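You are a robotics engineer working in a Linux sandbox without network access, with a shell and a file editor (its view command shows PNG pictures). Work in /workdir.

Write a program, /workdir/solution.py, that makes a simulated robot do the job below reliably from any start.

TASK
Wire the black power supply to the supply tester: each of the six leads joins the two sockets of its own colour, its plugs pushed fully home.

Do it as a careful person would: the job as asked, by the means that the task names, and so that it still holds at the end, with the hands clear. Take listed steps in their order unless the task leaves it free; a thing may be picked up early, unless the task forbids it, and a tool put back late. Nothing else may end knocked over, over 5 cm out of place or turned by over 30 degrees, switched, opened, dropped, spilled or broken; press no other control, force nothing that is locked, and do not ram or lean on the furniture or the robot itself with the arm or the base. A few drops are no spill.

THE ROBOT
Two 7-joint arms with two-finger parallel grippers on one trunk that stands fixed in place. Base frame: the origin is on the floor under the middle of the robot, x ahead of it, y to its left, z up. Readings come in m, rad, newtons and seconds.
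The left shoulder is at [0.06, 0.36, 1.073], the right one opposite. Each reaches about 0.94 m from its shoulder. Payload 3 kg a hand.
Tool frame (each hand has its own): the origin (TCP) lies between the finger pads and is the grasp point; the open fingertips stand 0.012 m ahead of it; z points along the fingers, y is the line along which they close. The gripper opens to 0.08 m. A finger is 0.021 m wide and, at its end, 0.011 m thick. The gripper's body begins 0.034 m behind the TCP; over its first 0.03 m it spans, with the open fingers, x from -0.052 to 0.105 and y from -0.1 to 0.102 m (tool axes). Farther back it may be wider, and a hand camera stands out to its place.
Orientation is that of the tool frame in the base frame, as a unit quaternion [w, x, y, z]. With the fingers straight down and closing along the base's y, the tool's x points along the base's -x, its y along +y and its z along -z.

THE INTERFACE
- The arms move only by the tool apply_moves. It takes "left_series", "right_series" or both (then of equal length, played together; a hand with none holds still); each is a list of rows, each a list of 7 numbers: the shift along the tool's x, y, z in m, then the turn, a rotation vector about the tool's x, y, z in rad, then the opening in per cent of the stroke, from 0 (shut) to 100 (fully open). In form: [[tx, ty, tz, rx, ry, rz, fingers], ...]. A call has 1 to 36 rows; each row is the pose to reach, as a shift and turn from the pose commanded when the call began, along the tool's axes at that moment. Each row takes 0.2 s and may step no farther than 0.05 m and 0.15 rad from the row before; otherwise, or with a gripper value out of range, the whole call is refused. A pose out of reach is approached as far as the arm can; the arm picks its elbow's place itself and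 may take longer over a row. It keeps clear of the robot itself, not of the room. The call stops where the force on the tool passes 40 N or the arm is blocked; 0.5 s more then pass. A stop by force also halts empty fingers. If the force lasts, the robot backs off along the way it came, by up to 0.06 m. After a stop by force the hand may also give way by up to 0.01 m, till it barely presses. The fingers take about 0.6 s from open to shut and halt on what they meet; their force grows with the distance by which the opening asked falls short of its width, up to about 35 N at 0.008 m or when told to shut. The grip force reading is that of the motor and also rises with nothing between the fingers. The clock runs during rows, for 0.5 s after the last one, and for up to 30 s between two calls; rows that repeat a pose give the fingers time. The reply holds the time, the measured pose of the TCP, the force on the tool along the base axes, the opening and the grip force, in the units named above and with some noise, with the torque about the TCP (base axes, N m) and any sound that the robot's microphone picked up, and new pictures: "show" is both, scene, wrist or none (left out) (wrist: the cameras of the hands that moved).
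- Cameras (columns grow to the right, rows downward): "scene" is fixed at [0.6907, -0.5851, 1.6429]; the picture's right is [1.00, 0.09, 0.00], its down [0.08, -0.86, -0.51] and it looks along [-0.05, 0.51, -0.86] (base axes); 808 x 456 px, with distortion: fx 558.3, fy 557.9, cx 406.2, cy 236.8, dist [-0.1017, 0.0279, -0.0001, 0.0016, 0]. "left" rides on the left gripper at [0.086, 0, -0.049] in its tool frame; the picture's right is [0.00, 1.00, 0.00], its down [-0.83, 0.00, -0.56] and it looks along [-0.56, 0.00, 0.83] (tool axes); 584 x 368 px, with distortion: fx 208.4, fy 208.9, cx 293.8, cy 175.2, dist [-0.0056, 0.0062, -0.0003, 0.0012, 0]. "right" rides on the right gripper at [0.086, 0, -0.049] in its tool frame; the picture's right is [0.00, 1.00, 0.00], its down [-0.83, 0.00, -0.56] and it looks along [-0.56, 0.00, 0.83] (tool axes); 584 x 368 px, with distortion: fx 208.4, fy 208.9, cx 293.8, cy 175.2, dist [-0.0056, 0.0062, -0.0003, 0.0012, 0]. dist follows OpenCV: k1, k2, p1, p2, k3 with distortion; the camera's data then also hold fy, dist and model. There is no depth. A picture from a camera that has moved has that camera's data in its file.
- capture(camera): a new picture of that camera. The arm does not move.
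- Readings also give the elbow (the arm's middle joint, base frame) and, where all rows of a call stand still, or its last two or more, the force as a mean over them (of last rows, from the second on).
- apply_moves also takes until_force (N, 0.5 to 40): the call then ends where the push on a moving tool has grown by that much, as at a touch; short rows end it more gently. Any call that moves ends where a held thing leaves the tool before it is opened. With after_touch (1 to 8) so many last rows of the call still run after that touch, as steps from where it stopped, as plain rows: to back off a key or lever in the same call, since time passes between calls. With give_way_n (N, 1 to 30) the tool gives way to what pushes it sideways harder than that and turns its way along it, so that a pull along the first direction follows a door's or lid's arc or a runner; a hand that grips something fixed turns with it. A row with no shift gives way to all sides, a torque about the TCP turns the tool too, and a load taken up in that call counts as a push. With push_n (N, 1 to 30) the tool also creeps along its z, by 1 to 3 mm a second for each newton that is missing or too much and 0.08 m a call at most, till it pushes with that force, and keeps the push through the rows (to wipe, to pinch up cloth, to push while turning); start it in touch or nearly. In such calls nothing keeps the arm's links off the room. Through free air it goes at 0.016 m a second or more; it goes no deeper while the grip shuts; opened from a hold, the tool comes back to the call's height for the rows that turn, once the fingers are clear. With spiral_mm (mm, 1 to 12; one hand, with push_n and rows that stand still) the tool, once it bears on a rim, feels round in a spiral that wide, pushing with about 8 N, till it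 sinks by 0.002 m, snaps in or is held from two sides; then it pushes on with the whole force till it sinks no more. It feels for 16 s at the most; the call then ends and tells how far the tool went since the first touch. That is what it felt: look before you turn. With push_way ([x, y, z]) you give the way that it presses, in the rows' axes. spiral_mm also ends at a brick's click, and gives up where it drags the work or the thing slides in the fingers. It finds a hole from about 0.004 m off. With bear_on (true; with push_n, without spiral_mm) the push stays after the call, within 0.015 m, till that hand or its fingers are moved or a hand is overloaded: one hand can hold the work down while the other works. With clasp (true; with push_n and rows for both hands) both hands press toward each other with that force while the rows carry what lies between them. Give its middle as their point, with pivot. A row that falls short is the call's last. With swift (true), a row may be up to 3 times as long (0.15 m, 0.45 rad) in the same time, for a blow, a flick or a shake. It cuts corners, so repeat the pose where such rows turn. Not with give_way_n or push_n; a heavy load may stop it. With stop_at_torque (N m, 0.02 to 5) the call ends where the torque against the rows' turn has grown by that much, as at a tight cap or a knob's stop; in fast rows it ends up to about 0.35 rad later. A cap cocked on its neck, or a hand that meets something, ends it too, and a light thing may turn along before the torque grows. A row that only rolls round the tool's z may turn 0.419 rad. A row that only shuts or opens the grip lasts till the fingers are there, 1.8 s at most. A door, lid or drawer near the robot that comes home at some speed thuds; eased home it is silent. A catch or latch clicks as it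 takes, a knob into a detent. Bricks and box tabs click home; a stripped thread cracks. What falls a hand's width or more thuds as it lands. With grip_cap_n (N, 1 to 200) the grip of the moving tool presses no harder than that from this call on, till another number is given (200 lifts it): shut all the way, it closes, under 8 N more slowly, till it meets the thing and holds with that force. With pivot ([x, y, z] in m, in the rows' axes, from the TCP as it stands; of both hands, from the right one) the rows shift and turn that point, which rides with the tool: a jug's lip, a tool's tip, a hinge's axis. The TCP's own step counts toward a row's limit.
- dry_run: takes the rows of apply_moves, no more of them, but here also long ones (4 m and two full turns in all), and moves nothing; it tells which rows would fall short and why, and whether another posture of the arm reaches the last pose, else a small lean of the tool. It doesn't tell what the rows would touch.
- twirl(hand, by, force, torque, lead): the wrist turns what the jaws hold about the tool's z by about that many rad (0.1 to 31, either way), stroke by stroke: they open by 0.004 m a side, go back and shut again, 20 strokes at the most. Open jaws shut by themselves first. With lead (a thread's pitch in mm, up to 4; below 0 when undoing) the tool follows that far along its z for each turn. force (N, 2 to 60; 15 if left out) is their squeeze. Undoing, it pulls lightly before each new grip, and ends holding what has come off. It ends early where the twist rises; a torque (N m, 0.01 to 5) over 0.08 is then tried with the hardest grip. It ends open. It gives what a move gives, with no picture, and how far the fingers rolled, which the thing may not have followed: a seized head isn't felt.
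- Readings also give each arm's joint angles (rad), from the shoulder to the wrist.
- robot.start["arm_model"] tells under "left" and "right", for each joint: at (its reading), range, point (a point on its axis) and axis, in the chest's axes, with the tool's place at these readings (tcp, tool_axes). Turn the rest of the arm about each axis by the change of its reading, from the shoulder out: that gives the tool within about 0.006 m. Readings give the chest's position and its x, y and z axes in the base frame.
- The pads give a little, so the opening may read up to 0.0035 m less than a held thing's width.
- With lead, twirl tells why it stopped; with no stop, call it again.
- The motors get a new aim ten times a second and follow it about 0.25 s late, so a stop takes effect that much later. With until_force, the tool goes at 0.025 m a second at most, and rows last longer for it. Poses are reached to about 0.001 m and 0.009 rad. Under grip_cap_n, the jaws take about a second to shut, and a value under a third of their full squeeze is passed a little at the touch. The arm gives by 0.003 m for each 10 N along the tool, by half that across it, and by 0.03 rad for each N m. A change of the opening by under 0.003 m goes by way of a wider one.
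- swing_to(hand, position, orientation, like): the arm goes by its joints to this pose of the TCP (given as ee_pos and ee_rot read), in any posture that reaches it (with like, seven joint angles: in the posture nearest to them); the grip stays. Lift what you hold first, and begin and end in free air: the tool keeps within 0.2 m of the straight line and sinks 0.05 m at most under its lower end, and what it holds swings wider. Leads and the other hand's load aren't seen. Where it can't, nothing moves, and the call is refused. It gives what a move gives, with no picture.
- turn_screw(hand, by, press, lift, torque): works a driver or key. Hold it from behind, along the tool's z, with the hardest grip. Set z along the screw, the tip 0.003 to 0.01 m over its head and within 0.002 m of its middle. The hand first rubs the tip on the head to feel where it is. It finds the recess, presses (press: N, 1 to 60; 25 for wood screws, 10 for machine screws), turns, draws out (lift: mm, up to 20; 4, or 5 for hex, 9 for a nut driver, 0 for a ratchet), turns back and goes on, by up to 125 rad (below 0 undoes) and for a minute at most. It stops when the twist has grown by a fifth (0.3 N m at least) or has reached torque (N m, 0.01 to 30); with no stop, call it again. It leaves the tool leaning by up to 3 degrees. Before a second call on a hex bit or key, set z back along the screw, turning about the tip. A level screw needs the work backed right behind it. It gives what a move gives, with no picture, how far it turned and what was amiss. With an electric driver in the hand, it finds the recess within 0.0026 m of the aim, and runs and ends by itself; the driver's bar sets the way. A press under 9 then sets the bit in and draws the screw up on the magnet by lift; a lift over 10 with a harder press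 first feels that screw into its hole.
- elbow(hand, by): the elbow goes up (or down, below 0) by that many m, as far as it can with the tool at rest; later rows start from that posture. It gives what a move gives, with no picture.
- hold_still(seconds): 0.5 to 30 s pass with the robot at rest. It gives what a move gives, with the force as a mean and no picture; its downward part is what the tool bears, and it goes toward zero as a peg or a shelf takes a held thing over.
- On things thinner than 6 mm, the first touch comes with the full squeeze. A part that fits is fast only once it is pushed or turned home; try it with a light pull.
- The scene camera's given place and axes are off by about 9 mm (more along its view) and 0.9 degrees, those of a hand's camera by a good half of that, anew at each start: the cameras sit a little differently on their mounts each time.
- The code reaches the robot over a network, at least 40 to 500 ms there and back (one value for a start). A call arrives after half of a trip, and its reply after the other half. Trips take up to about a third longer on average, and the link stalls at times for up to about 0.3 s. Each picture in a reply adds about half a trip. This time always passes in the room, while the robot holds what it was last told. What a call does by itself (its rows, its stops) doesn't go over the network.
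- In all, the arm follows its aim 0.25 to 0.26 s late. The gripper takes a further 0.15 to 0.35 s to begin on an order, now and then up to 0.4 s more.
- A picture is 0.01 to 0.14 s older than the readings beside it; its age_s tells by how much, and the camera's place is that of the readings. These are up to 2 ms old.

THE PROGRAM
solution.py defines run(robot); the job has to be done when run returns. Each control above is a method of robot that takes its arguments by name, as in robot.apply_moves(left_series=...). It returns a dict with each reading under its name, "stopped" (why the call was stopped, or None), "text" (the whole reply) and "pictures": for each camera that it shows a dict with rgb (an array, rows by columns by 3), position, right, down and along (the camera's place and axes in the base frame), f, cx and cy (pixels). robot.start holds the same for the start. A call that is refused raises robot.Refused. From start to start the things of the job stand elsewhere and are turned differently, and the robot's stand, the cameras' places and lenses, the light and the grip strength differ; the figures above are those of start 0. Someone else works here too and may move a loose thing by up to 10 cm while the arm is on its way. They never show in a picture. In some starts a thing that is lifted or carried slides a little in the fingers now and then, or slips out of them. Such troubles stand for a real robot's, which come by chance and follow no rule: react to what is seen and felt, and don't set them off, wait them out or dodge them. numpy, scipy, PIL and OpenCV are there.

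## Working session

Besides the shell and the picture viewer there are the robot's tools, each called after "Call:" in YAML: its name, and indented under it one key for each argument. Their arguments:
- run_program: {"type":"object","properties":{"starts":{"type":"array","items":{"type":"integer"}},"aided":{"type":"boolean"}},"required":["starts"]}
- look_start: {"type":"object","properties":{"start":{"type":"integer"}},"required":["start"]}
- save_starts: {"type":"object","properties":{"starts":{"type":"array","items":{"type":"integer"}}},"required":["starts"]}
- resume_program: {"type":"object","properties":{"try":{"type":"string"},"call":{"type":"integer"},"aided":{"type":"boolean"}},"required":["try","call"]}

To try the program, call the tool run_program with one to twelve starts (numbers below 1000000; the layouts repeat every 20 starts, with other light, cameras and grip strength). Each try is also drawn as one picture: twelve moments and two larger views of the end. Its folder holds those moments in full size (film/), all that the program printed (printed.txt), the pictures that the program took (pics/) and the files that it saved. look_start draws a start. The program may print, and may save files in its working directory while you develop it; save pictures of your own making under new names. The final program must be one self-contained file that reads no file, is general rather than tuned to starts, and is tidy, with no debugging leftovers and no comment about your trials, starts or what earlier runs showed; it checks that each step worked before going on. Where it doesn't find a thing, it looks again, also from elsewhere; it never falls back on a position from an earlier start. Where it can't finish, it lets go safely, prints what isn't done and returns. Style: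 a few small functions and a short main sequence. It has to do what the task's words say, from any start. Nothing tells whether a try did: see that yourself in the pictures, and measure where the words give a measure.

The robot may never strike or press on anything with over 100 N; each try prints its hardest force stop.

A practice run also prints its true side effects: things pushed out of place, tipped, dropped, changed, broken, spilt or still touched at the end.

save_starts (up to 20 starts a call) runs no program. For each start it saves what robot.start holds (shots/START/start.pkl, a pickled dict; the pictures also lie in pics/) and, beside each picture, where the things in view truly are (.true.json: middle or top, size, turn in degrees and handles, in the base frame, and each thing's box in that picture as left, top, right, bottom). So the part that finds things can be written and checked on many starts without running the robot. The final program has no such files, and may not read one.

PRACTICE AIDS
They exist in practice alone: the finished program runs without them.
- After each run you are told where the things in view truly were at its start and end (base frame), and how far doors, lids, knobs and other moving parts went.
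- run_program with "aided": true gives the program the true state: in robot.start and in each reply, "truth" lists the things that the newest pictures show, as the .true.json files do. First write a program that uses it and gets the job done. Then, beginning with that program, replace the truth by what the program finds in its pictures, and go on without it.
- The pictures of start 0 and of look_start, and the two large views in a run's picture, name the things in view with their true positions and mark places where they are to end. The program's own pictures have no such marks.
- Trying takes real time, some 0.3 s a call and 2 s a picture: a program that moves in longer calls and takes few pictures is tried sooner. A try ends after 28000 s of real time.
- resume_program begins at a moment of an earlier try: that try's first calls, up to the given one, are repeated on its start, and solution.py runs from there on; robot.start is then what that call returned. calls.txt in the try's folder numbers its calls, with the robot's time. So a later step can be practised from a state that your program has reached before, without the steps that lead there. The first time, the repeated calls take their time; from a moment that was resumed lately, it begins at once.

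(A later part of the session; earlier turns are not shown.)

```bash
cd /workdir; wc -l src/*.py dev/hook.py; cat src/a_head.py src/b_arm.py
```

```text
  118 src/a_head.py
  131 src/b_arm.py
  160 src/c_view.py
   97 src/d_panel.py
  100 src/e_plug.py
  268 src/f_bench.py
  123 src/g_crew.py
  137 src/h_grasp.py
  230 src/i_steps.py
   59 dev/hook.py
 1423 total
"""Wire the power supply to the supply tester with six colour-coded leads.

Poses are 4x4 matrices in the base frame. A plug, a socket and a panel have x pointing the way a
plug goes in, y to the left and z up; a plug's origin is the front of its body, so a plug that is
home has the pose of its socket. The hand holds a plug by its sides, leaning back with its camera
ahead, which keeps the palm off the panel and the camera above the device.
"""
import collections
import itertools

import cv2
import numpy as np
from scipy import fft, ndimage
from scipy.optimize import least_squares
from scipy.spatial import cKDTree
from scipy.spatial.transform import Rotation

COLOURS = ("white", "blue", "green", "yellow", "purple", "red")  # the supply's lower row first
HUES = dict(blue=220, green=135, red=2, yellow=48, purple=272)
MAT_TINT = np.array([0.83, 1.0, 0.95])
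BARE, HIDDEN = -1, -2
BENCH_HEIGHT = 0.74  # nominal; measured from the sockets

WIDTH = dict(white=0.045, blue=0.016, green=0.016, red=0.023, yellow=0.020, purple=0.023)
NOSE_HEIGHT = dict(white=0.0085, blue=0.0085, green=0.0085, red=0.006, yellow=0.0085, purple=0.006)
BODY, NOSE, FAN, THICK = 0.024, 0.009, 0.012, 0.015
PLUG, LEAD, STEP = NOSE + BODY + FAN, 0.495, 0.008  # lengths of a plug, a whole lead and a step along it
SHORT = 12  # steps from a plug's nose within which its cable is stiff enough to carry it
FRAME_RIM, FRAME_HEIGHT = 0.005, 0.023

# Depth, width and height of each device, and its sockets as (y, z) on the panel.
DEVICES = dict(
    supply=dict(size=(0.14, 0.148, 0.085), sockets=dict(
        white=(0.045, 0.0255), blue=(-0.0115, 0.0255), green=(-0.0525, 0.0255),
        yellow=(0.048, 0.0655), red=(0.0, 0.0655), purple=(-0.048, 0.0655))),
    tester=dict(size=(0.16, 0.286, 0.108), sockets=dict(
        white=(0.1125, 0.0355), blue=(0.0555, 0.0355), yellow=(0.0135, 0.0355),
        red=(-0.0285, 0.0355), green=(-0.0705, 0.0355), purple=(-0.1125, 0.0355))))
TRAY_HEIGHT, WALL = 0.04, 0.17  # the wall's least distance behind the panels

# The palm, the camera and the housing opposite it, each as its ranges of x, y and z in the tool frame.
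HAND = np.array([[(-0.0315, 0.0315), (-0.103, 0.103), (-0.11, -0.034)],
                 [(0.078, 0.105), (-0.022, 0.022), (-0.09, -0.034)],
                 [(-0.052, -0.031), (-0.025, 0.025), (-0.08, -0.034)]])
FINGER_HALF, FINGER_THICK, FINGER_TIP = 0.0105, 0.0145, 0.012
CARRY, SAFE = 0.11, 0.15  # heights of the tool over the bench
TOUR = ((-0.12, 0.06), (-0.19, 0.14), (-0.27, 0.03), (-0.22, -0.13), (-0.14, -0.08))  # viewpoints (x, y)


class Setback(Exception):
    """A step did not work out; the caller looks again and retries."""


# ---------------------------------------------------------------- geometry

def pose(position=(0, 0, 0), turn=(0, 0, 0)):
    matrix = np.eye(4)
    matrix[:3, :3] = Rotation.from_rotvec(turn).as_matrix()
    matrix[:3, 3] = position
    return matrix


def shift(x=0.0, y=0.0, z=0.0):
    return pose((x, y, z))


def level(position, heading):
    return pose(position, (0, 0, heading))


def heading_of(matrix):
    return np.arctan2(matrix[1, 0], matrix[0, 0])


def vector_of(matrix):
    return np.r_[matrix[:3, 3], Rotation.from_matrix(matrix[:3, :3]).as_rotvec()]


def nudged(matrix, step):
    return matrix @ pose(step[:3], step[3:6])


def raised(matrix, height):
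    return shift(z=max(0.0, height - matrix[2, 3])) @ matrix


def distance(a, b):
    return np.linalg.norm(a[:3, 3] - b[:3, 3])


def between(a, b):
    return np.linalg.inv(a) @ b


def carry(matrix, points):
    return np.asarray(points, float) @ matrix[:3, :3].T + matrix[:3, 3]


def seen_from(matrix, points):
    return carry(np.linalg.inv(matrix), points)


def grid(*axes):
    return np.array(list(itertools.product(*axes)), float)


def lean(tilt):
    """The tool pointing down with its camera ahead, leaning back by tilt (degrees)."""
    return pose(turn=Rotation.from_euler("YX", (-tilt, 180), degrees=True).as_rotvec())


def path(start, end, stride, turn):
    """Evenly spaced poses after start, up to end, at most stride (m) and turn (rad) apart."""
    step = vector_of(between(start, end))
    count = max(1, int(np.ceil(max(np.linalg.norm(step[:3]) / stride, np.linalg.norm(step[3:]) / turn))))
    return [nudged(start, step * k / count) for k in range(1, count + 1)]


# ---------------------------------------------------------------- arms

class Chain:
    """Kinematics of one arm, solved for many poses at once."""

    def __init__(self, start, side):
        model, chest = start["arm_model"][side], np.array(start["chest position"])
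        self.zero, self.limits = np.array(model["at"]), np.array(model["range"])
        self.points, self.axes = np.array(model["point"]) + chest, np.array(model["axis"])
        self.tip, self.tool = np.array(model["tcp"]) + chest, np.array(model["tool_axes"]).T

    def forward(self, joints):
        """Tool position and axes, and the points and axes of the joints, for rows of angles."""
        turn, offset = np.tile(np.eye(3), (len(joints), 1, 1)), np.zeros((len(joints), 3))
        points, axes = [], []
        for point, axis, angle in zip(self.points, self.axes, (joints - self.zero).T):
            points.append(turn @ point + offset)
            axes.append(turn @ axis)
            turn = turn @ Rotation.from_rotvec(np.outer(angle, axis)).as_matrix()
            offset = points[-1] - turn @ point
        return turn @ self.tip + offset, turn @ self.tool, np.stack(points, 1), np.stack(axes, 1)

    def solve(self, goals, joints, rounds=40):
        """Joint angles for each goal, and the room (rad) they leave; below 0 if out of reach."""
        low, high = self.limits.T
        for k in range(rounds):
            tip, tool, points, axes = self.forward(joints)
            twist = Rotation.from_matrix(goals[:, :3, :3] @ tool.transpose(0, 2, 1)).as_rotvec()
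            error = np.c_[goals[:, :3, 3] - tip, 0.3 * twist]
            columns = np.concatenate([np.cross(axes, tip[:, None] - points), 0.3 * axes], 2)
            jacobian = columns.transpose(0, 2, 1)
            inverse = columns @ np.linalg.inv(jacobian @ columns + 1e-4 * np.eye(6))
            ease = 0.2 * (np.exp((low - joints) / 0.25) - np.exp((joints - high) / 0.25))
            ease[:, 2] -= 0.04 * joints[:, 2]
            ease *= k < rounds - 5
            step = ease + (inverse @ (error[..., None] - jacobian @ ease[..., None]))[..., 0]
            step /= np.maximum(1, np.abs(step).max(1, keepdims=True) / 0.3)
            joints = np.clip(joints + step, low, high)
        room = np.minimum(joints - low, high - joints).min(1)
        room = np.minimum(room, joints[:, 3] - 0.5)
        room = np.minimum(room, 1.4 - np.abs(joints[:, 2]))
        return joints, np.where(np.linalg.norm(error, axis=1) < 0.001, room, -1.0)

    def postures(self, goals):
        """Solutions for each goal from each way of twisting the wrist: (goals, ways, ...)."""
        seeds = np.array([[0, 0.7, 0, 1.8, roll, 0.7, spin] for roll, spin in
                          ((-1, -1), (1, -1), (-1, -2.9), (1, 1.4))])
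        joints, room = self.solve(np.repeat(goals, len(seeds), 0), np.tile(seeds, (len(goals), 1)))
        return joints.reshape(len(goals), -1, 7), room.reshape(len(goals), -1)

    def follow(self, joints, poses):
        """Where rows of angles end up along a chain of poses, and the least room on the way."""
        least = np.full(len(joints), np.inf)
        for start, end in zip(poses, poses[1:]):
            for goal in path(start, end, 0.1, 0.3):
                joints, room = self.solve(np.tile(goal, (len(joints), 1, 1)), joints, 12)
                least = np.minimum(least, room)
        return joints, least


class Arm:
    """One arm with its gripper and camera."""

    def __init__(self, robot, side):
        self.robot, self.side, self.reply = robot, side, robot.start
        self.chain = Chain(robot.start, side)
        self.aim, self.opening = self.pose, 0.08
        self.mount = np.zeros(6)
        self.calibrated = False

    def reading(self, name):
        return np.array(self.reply[f"{self.side}_{name}"], float)

    @property
    def pose(self):
        turn = Rotation.from_quat(np.roll(self.reading("ee_rot"), -1))
        return pose(self.reading("ee_pos"), turn.as_rotvec())

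    def rows(self, poses):
        fingers = float(np.clip(self.opening / 0.0008, 0, 100))
        return {f"{self.side}_series": [[*vector_of(between(self.aim, p)).tolist(), fingers] for p in poses]}

    def move(self, *goals, stride=0.04, rest=0, **options):
        """Go through the goals in straight lines; tells whether the last one was commanded."""
        poses = []
        for start, end in zip((self.aim,) + goals, goals):
            poses += path(start, end, stride, min(0.14, 5 * stride + 0.02))
        poses += poses[-1:] * rest
        for first in range(0, len(poses), 36):
            part = poses[first:first + 36]
            self.reply = self.robot.apply_moves(**self.rows(part), **options)
            if self.reply["stopped"] or "push_n" in options:
                self.aim = self.pose
                return False
            self.aim = part[-1]
        return True

    def go(self, *goals, **options):
        if not self.move(*goals, **options):
            raise Setback(f"the {self.side} arm was stopped: {self.reply['stopped']}")

    def settle(self, goal, tolerance=0.0004):
        """Trim away what the joints' friction leaves between the tool and its goal."""
        for _ in range(3):
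            error = between(self.pose, goal)
            if np.linalg.norm(error[:3, 3]) < tolerance or np.linalg.norm(error[:3, 3]) > 0.008:
                break
            self.go(self.aim @ error, rest=1)

    def grip(self, opening):
        self.opening = opening
        self.move(self.aim, rest=2)
        return float(self.reading("width"))

    def swing(self, goal, joints):
        turn = np.roll(Rotation.from_matrix(goal[:3, :3]).as_quat(), 1)
        try:
            self.reply = self.robot.swing_to(hand=self.side, position=goal[:3, 3].tolist(),
                                             orientation=turn.tolist(), like=joints.tolist())
        except self.robot.Refused as refusal:
            raise Setback(f"the {self.side} arm cannot swing there: {refusal}")
        self.aim = self.pose if self.reply["stopped"] else goal

    def look(self, *goals, **options):
        """Go through the goals, come to rest and take a picture."""
        if goals:
            self.go(*goals, **options)
        self.go(self.aim, show="wrist")
        return View(self.reply["pictures"][self.side], self.mount, self.pose, self.reading("width"))
```

```bash
cd /workdir; cat src/i_steps.py
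```

```text
# ---------------------------------------------------------------- steps

def survey(crew, middle):
    """Look at the bench from all round a spot on it, and bring what is known up to date."""
    bench = crew.bench
    for y, size in sorted(grid(np.arange(-0.1, 0.21, 0.05), (1, 0.7)), key=lambda tour: abs(tour[0] - middle) - 0.2 * tour[1]):
        poses = [bench.frame @ shift(x, y + size * side, 0.2) @ lean(30) for x, side in TOUR]
        arm = crew.approach(poses)
        if arm:
            break
    else:
        raise Setback("no arm can look over the bench")
    views = [arm.look(goal) for goal in poses]
    note("SURVEY", middle, y, size, arm.side)
    for view in views[2:4]:
        bench.find_tray(view)
    for device in DEVICES:
        bench.track(views[2], device)
    bench.check_seated(views)
    return Scene(bench, views)


def pinch(arm, tool, opening):
    """Lower the fingers to a grasp and shut them; returns the width."""
    arm.opening = opening
    over = shift(z=0.022) @ tool
    arm.go(raised(over, arm.aim[2, 3]), rest=1)
    arm.go(over, until_force=5)
    arm.settle(over)
    arm.move(shift(z=-0.022) @ arm.aim, stride=0.003, until_force=6)
    note("pinch", opening, vector_of(between(tool, arm.pose))[:3], arm.pose[2, 3], arm.reading("ft_force"))
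    if arm.pose[2, 3] > tool[2, 3] + 0.0035:
        raise Setback("the fingers came down on something")
    return arm.grip(0)


def release(arm, margin, *way_out):
    arm.grip(float(arm.reading("width")) + 2 * margin)
    arm.move(*way_out)
    arm.opening = 0.08


def lay_down(arm, bench, tool):
    """Lower what the fingers hold to a pose of the tool, as far as it goes freely, and let go."""
    if not arm.move(tool, until_force=4):
        arm.move(shift(z=tool[2, 3] - arm.aim[2, 3]) @ arm.aim, until_force=4)
    release(arm, 0.005, raised(arm.aim, bench.height + SAFE))


def haul_plans(crew, scene, end, both, tried):
    """The hauls that an arm can do, and after which an arm can carry the plug to its socket."""
    options = haul_options(scene, end, both, tried)[:400]
    for first in range(0, len(options), 40):
        batch = options[first:first + 40]
        reached = np.reshape(crew.reachable([point for option in batch for point in (option[2], option[4] @ grip_on(30))]), (-1, 2))
        for cost, k, tool, opening, place in itertools.compress(batch, reached.all(1)):
            route = haul_route(scene, end, k, tool, place)
            if route and crew.plan(carry_route(crew.bench, end, place, 30)):
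                note("  plan", cost, k)
                yield k, tool, opening, place, route


def haul(crew, scene, end, both, tried):
    """Move a plug that cannot be picked up where it lies, by its cable; tells whether there was a way."""
    bench = crew.bench
    for k, tool, opening, place, route in itertools.islice(haul_plans(crew, scene, end, both, tried), 25):
        arm = crew.approach([raised(tool, bench.height + CARRY), tool] + route)
        if arm:
            break
    else:
        return False
    note("HAUL", end.colour, end.device, both, k, vector_of(bench.local(tool @ lean(0)))[[0, 1, 2, 5]].round(3), "to", vector_of(bench.local(place))[[0, 1, 5]].round(3), "pull", distance(tool, route[0]), "lift", tip_height(bench, route[2]))
    tried += [pose(end.trail[k]), place]
    view = arm.look()
    if sample(np.uint8(grown(view.mask(end.colour), 4)), view.project(end.trail[k - 1:k + 2])).sum() < 2:
        raise Setback(f"the {end.colour} cable is no longer where it was")
    width = pinch(arm, tool, opening)
    note("  width", width)
    if not 0.001 < width < 0.0075:
        release(arm, 0.005, raised(arm.aim, bench.height + SAFE))
        raise Setback(f"the fingers missed the {end.colour} cable")
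    free = arm.move(*route[:-1], until_force=4)
    note("  hauled", free, arm.reading("ft_force"), arm.reading("width"))
    lay_down(arm, bench, route[-1] if free else shift(z=route[-1][2, 3] - arm.aim[2, 3]) @ arm.aim)
    return True


def pick(crew, end, grips):
    """Take hold of a plug, if it lies free; returns the arm and the plug's pose in its hand."""
    bench, colour = crew.bench, end.colour
    for tilt, opening in grips:
        arm = crew.approach(carry_route(bench, end, end.plug, tilt))
        if arm:
            break
    else:
        return None
    note("PICK", colour, end.device, vector_of(bench.local(end.plug))[[0, 1, 5]], tilt, opening)
    plug = min(bench.loose_plugs(arm.look(), colour), key=lambda other: distance(other, end.plug), default=None)
    if plug is None or distance(plug, end.plug) > 0.007 or abs(heading_of(between(end.plug, plug))) > 0.25:
        raise Setback(f"the {colour} plug is not where it was")
    width = pinch(arm, plug @ grip_on(tilt), opening)
    note("  width", width, WIDTH[colour])
    if not -0.003 < width - WIDTH[colour] < 0.0005:
        release(arm, 0.003, raised(arm.aim, bench.height + SAFE))
        raise Setback(f"the fingers closed to {width:.4f} m on the {colour} plug")
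    held = between(arm.pose, plug)
    return arm, shift(held[0, 3], 0, held[2, 3]) @ np.linalg.inv(lean(tilt))


def check_hold(view, colour, held, tolerance):
    """The plug's pose in the hand; the picture overrules the grasp where they differ by over the tolerance."""
    if abs(view.width - WIDTH[colour]) > 0.004:
        raise Setback(f"the {colour} plug slipped out of the fingers")
    plug, share = fit_plug(view, colour, view.tool @ held, (0.003, 0.001, 0.003, 0.01, 0.08, 0.02), reaches=(12, 6, 3, 2))
    change = vector_of(between(view.tool @ held, plug))
    note("hold", share, (change[:3] * 1000).round(1), np.degrees(change[3:]).round(1), truth_error(colour, view.tool @ held))
    if share < 0.5:
        raise Setback(f"the {colour} plug sits askew in the fingers")
    slide = change[:3] * (1, 0, 1) + (0, 0, 0.0015)
    return held @ pose(slide) if np.linalg.norm(slide) > tolerance else held


def push_home(arm, socket, held, search, force):
    """Set the plug before its socket, feel for the opening and push; tells whether it latched."""
    ready = socket @ shift(-NOSE - 0.004) @ np.linalg.inv(held)
    over = pose(-0.004 * socket[:3, 0]) @ ready
    arm.go(raised(over, arm.aim[2, 3]), over, until_force=6)
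    arm.go(ready)
    arm.settle(ready)
    note("ready", vector_of(between(socket, arm.pose @ held)), arm.reading("ft_force"))
    way = (socket[:3, 0] @ arm.aim[:3, :3]).tolist()
    arm.move(arm.aim, rest=3, push_n=force, push_way=way, spiral_mm=search)
    latched = "snap" in str(arm.reply.get("heard"))
    note("pushed", latched, vector_of(between(socket, arm.pose @ held)), arm.reading("ft_force"))
    return latched


def plug_in(arm, bench, end, held):
    """Carry a held plug to its socket, push it home and let go."""
    colour, device = end.colour, end.device
    for tolerance, search, force in ((0.004, 4, 14), (0.002, 6, 22)):
        sighting = sighting_pose(bench, bench.socket(device, colour))
        view = arm.look(raised(arm.aim, bench.height + CARRY), sighting, until_force=5)
        note("sight", arm.reading("ft_force"), arm.reading("width"))
        held = check_hold(view, colour, held, tolerance)
        if not bench.track(view, device):
            raise Setback(f"the {device}'s sockets cannot be made out")
        socket = bench.socket(device, colour)
        if push_home(arm, socket, held, search, force):
            bench.panels[device] = bench.panels[device] @ shift(between(socket, arm.pose @ held)[0, 3])
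            bench.filled.add((device, colour))
            return release(arm, 0.003, raised(pose(-0.008 * socket[:3, 0]) @ arm.aim, bench.height + SAFE))
        arm.go(pose(-0.02 * socket[:3, 0]) @ arm.aim, until_force=12)
    raise Setback(f"the {colour} plug does not latch in the {device}")


def put_back(arm, bench, end, held):
    """Return a plug to where it was picked up."""
    if arm.reading("width") < WIDTH[end.colour] - 0.004:
        return release(arm, 0.005, raised(arm.aim, bench.height + SAFE))
    tool = shift(z=0.001) @ end.plug @ np.linalg.inv(held)
    arm.move(*(raised(point, bench.height + CARRY) for point in (arm.aim, tool)), until_force=6)
    lay_down(arm, bench, tool)


def connect(crew, end, grips, tried):
    """Pick up a plug and plug it in; tells whether an arm could reach it."""
    tried.append(end.plug)
    grasp = pick(crew, end, grips)
    if grasp:
        try:
            plug_in(grasp[0], crew.bench, end, grasp[1])
        except Setback:
            put_back(grasp[0], crew.bench, end, grasp[1])
            raise
    return bool(grasp)


def spread(bench, end):
    """By how much plugging in this end opens the lead's loop; closing it would shove the other end about."""
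    gain = seen_from(bench.frame, [bench.socket(end.device, end.colour)[:3, 3], end.trail[0]])[:, 1] @ (1, -1)
    return gain if end.device == "supply" else -gain


def advance(crew, scene, colour, tried):
    """Plug in one end of a lead, or else bring one to where it can be picked up."""
    ends = sorted(scene.ends(colour), key=lambda end: -spread(crew.bench, end))
    note("ENDS", colour, [(end.device, end.plug is not None, seen_from(crew.bench.frame, end.trail[0])[:2].round(3).tolist(), "".join(".#"[int(c)] for c in scene.covered(end)[:32])) for end in ends])
    grips = [plug_grips(scene, end) for end in ends]
    buried = [end for end, ways in zip(ends, grips) if not ways and scene.covered(end)[:24].any()]
    if len(ends) == 2 and any(haul(crew, scene, end, len(buried) == 2, tried) for end in buried):
        return
    for end, ways in zip(ends, grips):
        if ways and all(distance(end.plug, other) > 0.003 for other in tried) and connect(crew, end, ways, tried):
            return
    if not any(haul(crew, scene, end, False, tried) for end in ends):
        raise Setback(f"the {colour} lead offers no hold")


def next_lead(bench, attempts):
    return next((colour for colour in COLOURS if bench.missing(colour) and attempts[colour] < 12), None)


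def wire(crew):
    """Look, act and look again until every plug is home or has had its share of attempts."""
    bench, attempts, tried = crew.bench, collections.Counter(), collections.defaultdict(list)
    middle, setbacks = bench.local(bench.panels.get("supply", bench.frame @ shift(y=0.25)))[1, 3], 0
    while True:
        try:
            scene = survey(crew, 0.6 * middle + 0.08 * np.sin(2 * setbacks))
            colour = next_lead(bench, attempts)
            if colour is None:
                return
            attempts[colour] += 1
            middle = scene.whereabouts(colour)
            advance(crew, scene, colour, tried[colour])
            middle, setbacks = scene.whereabouts(next_lead(bench, attempts) or colour), 0
        except Setback as setback:
            note("SETBACK", setback)
            print(f"Trying again: {setback}.")
            setbacks += 1
            crew.withdraw()
            if setbacks > 15:
                return


def run(robot):
    crew = Crew(robot)
    wire(crew)
    note("DONE", len(crew.bench.filled), [(colour, crew.bench.missing(colour)) for colour in COLOURS if crew.bench.missing(colour)])
```

```bash
cd /workdir; cat src/c_view.py src/d_panel.py src/e_plug.py
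```

```text
# ---------------------------------------------------------------- pictures

def sample(image, pixels, outside=0):
    maps = np.asarray(pixels, np.float32).reshape(-1, np.shape(pixels)[-2], 2)
    mode = cv2.INTER_LINEAR if image.dtype == np.float32 else cv2.INTER_NEAREST
    values = cv2.remap(image, maps, None, mode, borderValue=outside)
    return values.reshape(np.shape(pixels)[:-1] + image.shape[2:])


def paint(image, outlines, value=1):
    """Fill the convex hull of each set of pixel positions."""
    for points in outlines:
        hull = cv2.convexHull(np.round(np.clip(points, -3000, 3000) * 16).astype(np.int32))
        cv2.fillConvexPoly(image, hull, value, shift=4)
    return image


def grown(mask, radius):
    size = 2 * int(round(radius)) + 1
    return cv2.dilate(mask.astype(np.uint8), cv2.getStructuringElement(cv2.MORPH_ELLIPSE, (size, size))) > 0


def finger_parts(width):
    """Convex pieces of the two fingers, in the tool frame."""
    parts = []
    for side in (1, -1):
        tip = grid((-FINGER_HALF, FINGER_HALF), side * (width / 2 + np.array([0, FINGER_THICK])), (-0.011, FINGER_TIP))
        knee = grid((-FINGER_HALF, FINGER_HALF), side * (width / 2 + np.array([0.003, 0.027])), (-0.045, -0.024))
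        parts += [tip, np.r_[tip[tip[:, 2] < 0], knee]]
    return parts


class View:
    """A picture with its camera, and a label for each pixel: a lead's colour, BARE or HIDDEN."""

    def __init__(self, picture, mount=np.zeros(6), tool=None, width=0.08):
        self.picture, self.mount, self.tool, self.width = picture, mount, tool, float(width)
        axes = Rotation.from_matrix(np.column_stack([picture[k] for k in ("right", "down", "along")]))
        self.nominal = pose(picture["position"], axes.as_rotvec())
        self.matrix = np.array([[picture["f"], 0, picture["cx"]], [0, picture["fy"], picture["cy"]], [0, 0, 1]])
        self.classify()

    @property
    def camera(self):
        return nudged(self.nominal, self.mount)

    def project(self, points, mount=None):
        camera = self.camera if mount is None else nudged(self.nominal, mount)
        local = (np.asarray(points, float) - camera[:3, 3]) @ camera[:3, :3]
        x, y = (np.clip(local[..., k] / np.maximum(local[..., 2], 1e-4), -2.5, 2.5) for k in (0, 1))
        k1, k2, p1, p2, k3 = self.picture["dist"]
        r = x * x + y * y
        scale = 1 + r * (k1 + r * (k2 + r * k3))
        bent = np.stack([x * scale + 2 * p1 * x * y + p2 * (r + 2 * x * x),
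                         y * scale + 2 * p2 * x * y + p1 * (r + 2 * y * y)], -1)
        return bent * self.matrix.diagonal()[:2] + self.matrix[:2, 2]

    def ground(self, pixels, height):
        """Where the rays through the pixels meet a level plane."""
        flat = cv2.undistortPoints(np.asarray(pixels, float).reshape(-1, 1, 2), self.matrix,
                                   np.array(self.picture["dist"], float)).reshape(-1, 2)
        camera = self.camera
        rays = np.c_[flat, np.ones(len(flat))] @ camera[:3, :3].T
        return camera[:3, 3] + rays * (height - camera[2, 3]) / np.minimum(rays[:, 2:], -1e-3)

    def rectified(self, image, corner, cell, shape):
        """An image's values on a grid of cells in the x-y plane of a pose: rows along x, columns along y."""
        plane = between(self.camera, corner)[:3, (1, 0, 3)] * (cell, cell, 1)
        maps = cv2.initUndistortRectifyMap(self.matrix, np.array(self.picture["dist"], float),
                                           np.linalg.inv(plane), np.eye(3), shape[::-1], cv2.CV_32FC1)
        return cv2.remap(image, *maps, cv2.INTER_NEAREST, borderValue=HIDDEN)

    def scale(self, point):
        """Pixels per metre at a point."""
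        return self.matrix[0, 0] / max(0.02, between(self.camera, pose(point))[2, 3])

    def gripper_mask(self):
        mask = np.zeros(self.picture["rgb"].shape[:2], np.uint8)
        if self.tool is not None:
            parts = finger_parts(self.width) + finger_parts(self.width + 0.006)
            paint(mask, [self.project(carry(self.tool, part)) for part in parts])
            mask[int(self.project(carry(self.tool, (0.018, 0, -0.036)))[1]) - 3:] = 1
        return mask > 0

    def classify(self):
        """Balance the colours on the grey-green mat, then label the pixels by hue."""
        rgb = cv2.GaussianBlur(self.picture["rgb"].astype(np.float32), (0, 0), 0.6) + 1
        hidden = self.gripper_mask()
        hue, saturation, value = cv2.split(cv2.cvtColor(rgb, cv2.COLOR_RGB2HSV))
        redness = rgb[..., 0] / rgb[..., 1]
        dull = (saturation < 0.3) & (value > 50) & ~hidden & (rgb[..., 2] < 1.08 * rgb[..., 1])
        floor = np.percentile(redness[dull], 8) if dull.any() else 1
        mat = dull & (redness < floor + 0.05)
        self.rgb = rgb / (np.median(rgb[mat], 0) / MAT_TINT if mat.any() else 128).astype(np.float32)
        hue, saturation, value = cv2.split(cv2.cvtColor(self.rgb, cv2.COLOR_RGB2HSV))
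        neutral = (self.rgb[..., 0] > 0.915 * self.rgb[..., 1]) & (saturation < 0.25) & (value > 0.6)
        self.labels = np.full(hue.shape, BARE, np.int16)
        self.labels[grown(~grown(~neutral, 1), 1)] = COLOURS.index("white")
        for colour, middle in HUES.items():
            near = np.abs((hue - middle + 180) % 360 - 180) < (16 if colour in ("red", "yellow") else 26)
            self.labels[near & (saturation > 0.38) & (value > 0.25)] = COLOURS.index(colour)
        self.labels[hidden] = HIDDEN
        self.mat = (np.abs(hue - 160) < 45) & (saturation > 0.1) & (saturation < 0.3) & (value > 0.5) & ~hidden

    def over_mat(self, margin):
        """The pixels within the mat's outline, widened by about margin (m)."""
        solid = np.argwhere(~grown(~self.mat, 4))[:, ::-1]
        outline = paint(np.zeros(self.mat.shape, np.uint8), [solid] if len(solid) else [])
        return grown(outline, 2 + 800 * margin)

    def mask(self, colour):
        return self.labels == COLOURS.index(colour)

    def edges(self, colour, points, outward, reach):
        """Where a colour ends along each outward direction (px from the point), and if it does."""
        steps = np.arange(-reach - 2, reach + 2.25, 0.5)
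        pixels = points[:, None] + steps[:, None] * outward[:, None]
        labels = sample(self.labels, pixels, HIDDEN)
        inside = (labels == COLOURS.index(colour)).astype(float)
        count = len(steps) - 8
        drop = sum(inside[:, k:k + count] - inside[:, 8 - k:8 - k + count] for k in range(4)) / 4
        best = np.argmax(drop - 0.25 * np.abs(steps[4:-4]) / reach, 1)
        window = best[:, None] + np.arange(9)
        rgb = np.take_along_axis(sample(self.rgb, pixels), window[..., None], 1)
        contrast = rgb[:, :2].mean(1) - rgb[:, -2:].mean(1)
        fall = np.maximum(-np.diff(np.einsum("nkc,nc->nk", rgb, contrast), axis=1), 1e-9) ** 2
        offset = (fall * (steps[window[:, 1:]] - 0.25)).sum(1) / fall.sum(1)
        seen = (np.take_along_axis(labels, window, 1) != HIDDEN).all(1)
        return offset, seen & (drop[np.arange(len(best)), best] > 0.7), seen


class Outline:
    """Model points on a colour's border, matched to the edges that a picture shows there."""

    def __init__(self, view, colour, placed, points, outward, reach):
        self.view, pixels = view, view.project(carry(placed, points))
        offset, found, seen = view.edges(colour, pixels, outward, reach)
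        self.points, self.outward, self.seen = points[found], outward[found], seen.sum()
        self.targets = (pixels + offset[:, None] * outward)[found]

    def misfit(self, placed, mount=None):
        return ((self.targets - self.view.project(carry(placed, self.points), mount)) * self.outward).sum(1)


def fit(residuals, spread):
    """Parameters, expected within spread of zero, that minimise the residuals (px) robustly."""
    def cost(x):
        r = residuals(x * spread)
        return np.r_[np.sign(r) * np.sqrt(np.log1p((r / 0.5) ** 2)), x]
    return least_squares(cost, np.zeros(len(spread)), method="lm", diff_step=1e-4, max_nfev=30 * len(spread)).x * spread


def normals(view, points, along, middle):
    """Unit directions in the picture across edges through the points, away from middle."""
    pixels = view.project(points)
    tangent = view.project(points + 0.001 * along) - pixels
    across = tangent[:, ::-1] * (1, -1) / (np.linalg.norm(tangent, axis=1, keepdims=True) + 1e-9)
    return across * np.sign(((pixels - view.project(middle)) * across).sum(1, keepdims=True))


# ---------------------------------------------------------------- sockets

def socket_on(device, colour):
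    return shift(0, *DEVICES[device]["sockets"][colour])


def frame_points(device, colour, inset=0.0):
    """Points round a socket's coloured frame in the panel's frame, with the edges' directions."""
    half = (WIDTH[colour] / 2 + FRAME_RIM - inset, FRAME_HEIGHT / 2 - inset)
    across = grid((0,), np.linspace(-0.8, 0.8, 6) * half[0], (half[1], -half[1]))
    upright = grid((0,), (half[0], -half[0]), np.linspace(-0.75, 0.75, 4) * half[1])
    along = np.repeat([(0, 1, 0), (0, 0, 1)], (len(across), len(upright)), 0)
    return carry(socket_on(device, colour), np.r_[across, upright]), along


def search_panel(view, device, height):
    """The best guess at a panel from blobs of its colours, and how well its frames match (0 to 1)."""
    spots = []
    for colour in HUES:
        _, _, stats, middles = cv2.connectedComponentsWithStats(view.mask(colour).astype(np.uint8))
        blobs = middles[1:][(stats[1:, 4] > 8) & (stats[1:, 4] < 5000)]
        y, z = DEVICES[device]["sockets"][colour]
        spots += [(*p[:2], y) for p in (view.ground(blobs, height + z) if len(blobs) else ())]
    if not spots:
        return None, 0.0
    turns = np.radians(np.arange(0, 360, 2.0))
    x, y, side = (np.repeat(column, len(turns)) for column in np.transpose(spots))
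    turns = np.tile(turns, len(spots))
    left = np.c_[-np.sin(turns), np.cos(turns), 0 * turns]
    origins = np.c_[x, y, 0 * x + height] - side[:, None] * left
    facing = np.cross(left, view.camera[:3, 3] - origins)[:, 2] > 0.02
    origins, left, turns = origins[facing], left[facing], turns[facing]
    score = np.zeros(len(turns))
    for colour in HUES:
        points = np.r_[frame_points(device, colour, 0.003)[0][::2], frame_points(device, colour, -0.008)[0][::3]]
        world = origins[:, None] + points[:, 1, None] * left[:, None] + points[:, 2, None] * (0, 0, 1)
        mask = cv2.GaussianBlur(view.mask(colour).astype(np.float32), (0, 0), 1)
        hits = np.concatenate([sample(mask, part) for part in np.array_split(view.project(world), 1 + len(turns) // 30000)])
        score += np.minimum(0.7, hits[:, :10].mean(1) - hits[:, 10:].mean(1)) / (0.7 * len(HUES))
    best = np.argmax(score)
    return level(origins[best], turns[best]), score[best]


def panel_outlines(view, device, panel, filled, reach):
    """The frames' borders in a picture; of a filled socket only the part above its plug."""
    outlines = []
    eye = between(panel, view.camera)[:3, 3]
    for colour, (y, z) in DEVICES[device]["sockets"].items():
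        sight = eye - (0, y, z)
        if -sight[0] < 0.22 * np.linalg.norm(sight):
            continue
        points, along = frame_points(device, colour)
        keep = points[:, 2] > (z + THICK / 2 if (device, colour) in filled else -1)
        outward = normals(view, carry(panel, points[keep]), along[keep] @ panel[:3, :3].T, carry(panel, (0, y, z)))
        outlines.append(Outline(view, colour, panel, points[keep], outward, reach))
    return outlines


def moved_panel(panel, step):
    return panel @ level((step[0], step[1], 0), step[2])


def fit_panel(view, device, panel, filled):
    """A panel's pose refined on one picture, and the number of border points that agree."""
    for reach in (6, 3, 2):
        outlines = panel_outlines(view, device, panel, filled, reach)
        if sum(len(o.points) for o in outlines) < 8:
            return panel, 0
        step = fit(lambda s: np.concatenate([o.misfit(moved_panel(panel, s)) - s[3] for o in outlines]),
                   np.array([0.005, 0.005, 0.01, 0.2]))
        panel = moved_panel(panel, step)
    return panel, sum(int((np.abs(o.misfit(panel)) < 0.8).sum()) for o in outlines)


def fit_mount(views, panels, filled, free_height):
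    """Adjust a hand camera's mount and both panels to all views; returns the panels and the error (px)."""
    mount, names = views[0].mount, list(panels)
    own = {(k, name): fit_panel(view, name, panels[name], filled)[0] for k, view in enumerate(views) for name in names}
    spread = np.r_[[0.005] * 3, [0.008] * 3, 0.003 if free_height else 1e-5, 0.2, [0.01, 0.01, 0.03] * len(names)]
    for reach in (4, 4, 2, 2):
        outlines = [(name, outline) for k, view in enumerate(views) for name in names
                    for outline in panel_outlines(view, name, own.pop((k, name), panels[name]), filled, reach)]

        def placed(step):
            return {name: shift(z=step[6]) @ moved_panel(panels[name], step[8 + 3 * k:]) for k, name in enumerate(names)}

        def residuals(step):
            moved = placed(step)
            return np.concatenate([[]] + [o.misfit(moved[name], mount + step[:6]) - step[7] for name, o in outlines])

        step = fit(residuals, spread)
        errors = np.abs(residuals(step))
        panels = placed(step)
        mount += step[:6]
    return panels, np.median(errors) if len(errors) > 150 else np.inf


# ---------------------------------------------------------------- plugs

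def plug_parts(colour):
    """Corners of a plug's body, nose, fan of wires and first stretch of cable."""
    half, nose, cable = WIDTH[colour] / 2, NOSE_HEIGHT[colour] / 2, (-0.0025, 0.0025)
    fan = grid((-BODY,), (0.003 - half, half - 0.003), (-nose / 2, nose / 2))
    return [grid((-BODY, 0), (-half, half), (-THICK / 2, THICK / 2)),
            grid((0, NOSE), (0.002 - half, half - 0.002), (-nose, nose)),
            np.r_[fan, grid((-BODY - FAN,), cable, cable)],
            grid((-BODY - FAN, -BODY - FAN - 0.014), cable, cable)]


def silhouette(view, colour, plug, parts=slice(None)):
    return paint(np.zeros(view.labels.shape, np.uint8),
                 [view.project(carry(plug, part)) for part in plug_parts(colour)[parts]]) > 0


class Matcher:
    """Compares the bench round a spot with a plug lying there at any heading, on a 1 mm grid."""

    SIZE, SLACK = 144, 24
    HEADINGS = np.radians(np.arange(0, 360, 5))

    def __init__(self, view, colour, spot):
        self.colour, self.spot = COLOURS.index(colour), spot
        x, y = np.meshgrid(*[(np.arange(self.SIZE) - self.SIZE // 2) / 1000] * 2)
        self.pixels = view.project(spot + np.dstack([x, y, 0 * x]))
        eye, parts, templates = view.camera[:3, 3] - spot, plug_parts(colour), []
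        blank = np.zeros(x.shape, np.uint8)
        for heading in self.HEADINGS:
            placed = level((0, 0, 0), heading) @ shift(BODY / 2)
            flat = [(eye[:2] + (p[:, :2] - eye[:2]) * eye[2] / (eye[2] - p[:, 2:])) * 1000 + self.SIZE // 2
                    for p in (carry(placed, part) for part in parts)]
            inside, nose, cable = (paint(blank.copy(), shapes) for shapes in (flat, flat[1:2], flat[3:]))
            surround = grown(inside, 3) & (inside == 0) & ~grown(cable, 4)
            inside += nose + cable
            templates.append((0.6 * inside / inside.sum(), 0.4 * surround / surround.sum()))
        self.spectra = np.conj(fft.rfft2(np.float32(templates)))

    def best(self, labels):
        """The score (1 is a perfect match) and the pose of the best match."""
        patch = sample(labels, self.pixels, HIDDEN)
        own = np.float32(patch == self.colour)
        evidence = fft.rfft2(np.float32([own - (patch == BARE), (patch != HIDDEN) - 2 * own]))
        scores = fft.irfft2((self.spectra * evidence).sum(1))
        offsets = np.arange(-self.SLACK, self.SLACK + 1)
        scores = scores[:, offsets][:, :, offsets]
        k, row, column = np.unravel_index(np.argmax(scores), scores.shape)
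        middle = self.spot + np.array([offsets[column], offsets[row], 0]) / 1000
        return scores.max(), level(middle, self.HEADINGS[k]) @ shift(BODY / 2)


def find_plugs(view, colour, height, ignore, count):
    """Up to count plugs of a colour that lie on the bench, as (score, pose), outside the ignored pixels."""
    labels = np.where(ignore, HIDDEN, view.labels).astype(np.int16)
    own = np.float32(labels == COLOURS.index(colour))
    size = view.scale((*view.camera[:2, 3], height)) * min(WIDTH[colour], 0.03)
    blobs = cv2.GaussianBlur(own, (0, 0), 0.3 * size)
    blobs -= 0.7 * cv2.GaussianBlur(np.float32(view.mask(colour)), (0, 0), 1.2 * size)
    matchers, found = [], []
    while len(matchers) < count + 3 and blobs.max() > 0.22:
        at = cv2.minMaxLoc(blobs)[3]
        cv2.circle(blobs, at, int(size), 0, -1)
        matchers.append(Matcher(view, colour, view.ground([at], height + THICK / 2)[0]))
    while matchers and len(found) < count:
        score, plug = max((matcher.best(labels) for matcher in matchers), key=lambda match: match[0])
        if score < 0.5:
            break
        found.append((score, plug))
        labels[grown(silhouette(view, colour, plug), 1)] = HIDDEN
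    return found


def plug_outline(view, colour, plug, others, reach):
    """The border of a plug's body and nose, where no other part of that colour adjoins it."""
    parts, points, outward = plug_parts(colour), [], []
    for k, corners in enumerate(parts[:2]):
        rest = others | silhouette(view, colour, plug, slice(1 - k, 2 - k)) | silhouette(view, colour, plug, slice(2, 4))
        hull = corners[cv2.convexHull(view.project(carry(plug, corners)).astype(np.float32), returnPoints=False)[:, 0]]
        for a, b in zip(hull, np.roll(hull, 1, 0)):
            length = np.linalg.norm(b - a)
            edge = a + np.arange(0.0012, length - 0.001, 0.0012)[:, None] * (b - a) / length
            across = normals(view, carry(plug, edge), plug[:3, :3] @ (b - a) / length, carry(plug, corners.mean(0)))
            clear = sample(rest.astype(np.uint8), view.project(carry(plug, edge)) + 2 * across) == 0
            points.append(edge[clear])
            outward.append(across[clear])
    return Outline(view, colour, plug, np.concatenate(points), np.concatenate(outward), reach)


def fit_plug(view, colour, plug, spread, others=False, reaches=(5, 3, 2)):
    """A plug's pose refined on its border, and the share of the border that agrees."""
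    step = np.zeros(6)
    for reach in reaches:
        outline = plug_outline(view, colour, nudged(plug, step), others, reach)
        if len(outline.points) < 12:
            return plug, 0.0
        step = fit(lambda s: outline.misfit(nudged(plug, s)), np.array(spread))
    return nudged(plug, step), (np.abs(outline.misfit(nudged(plug, step))) < 1).sum() / max(outline.seen, 25)
```

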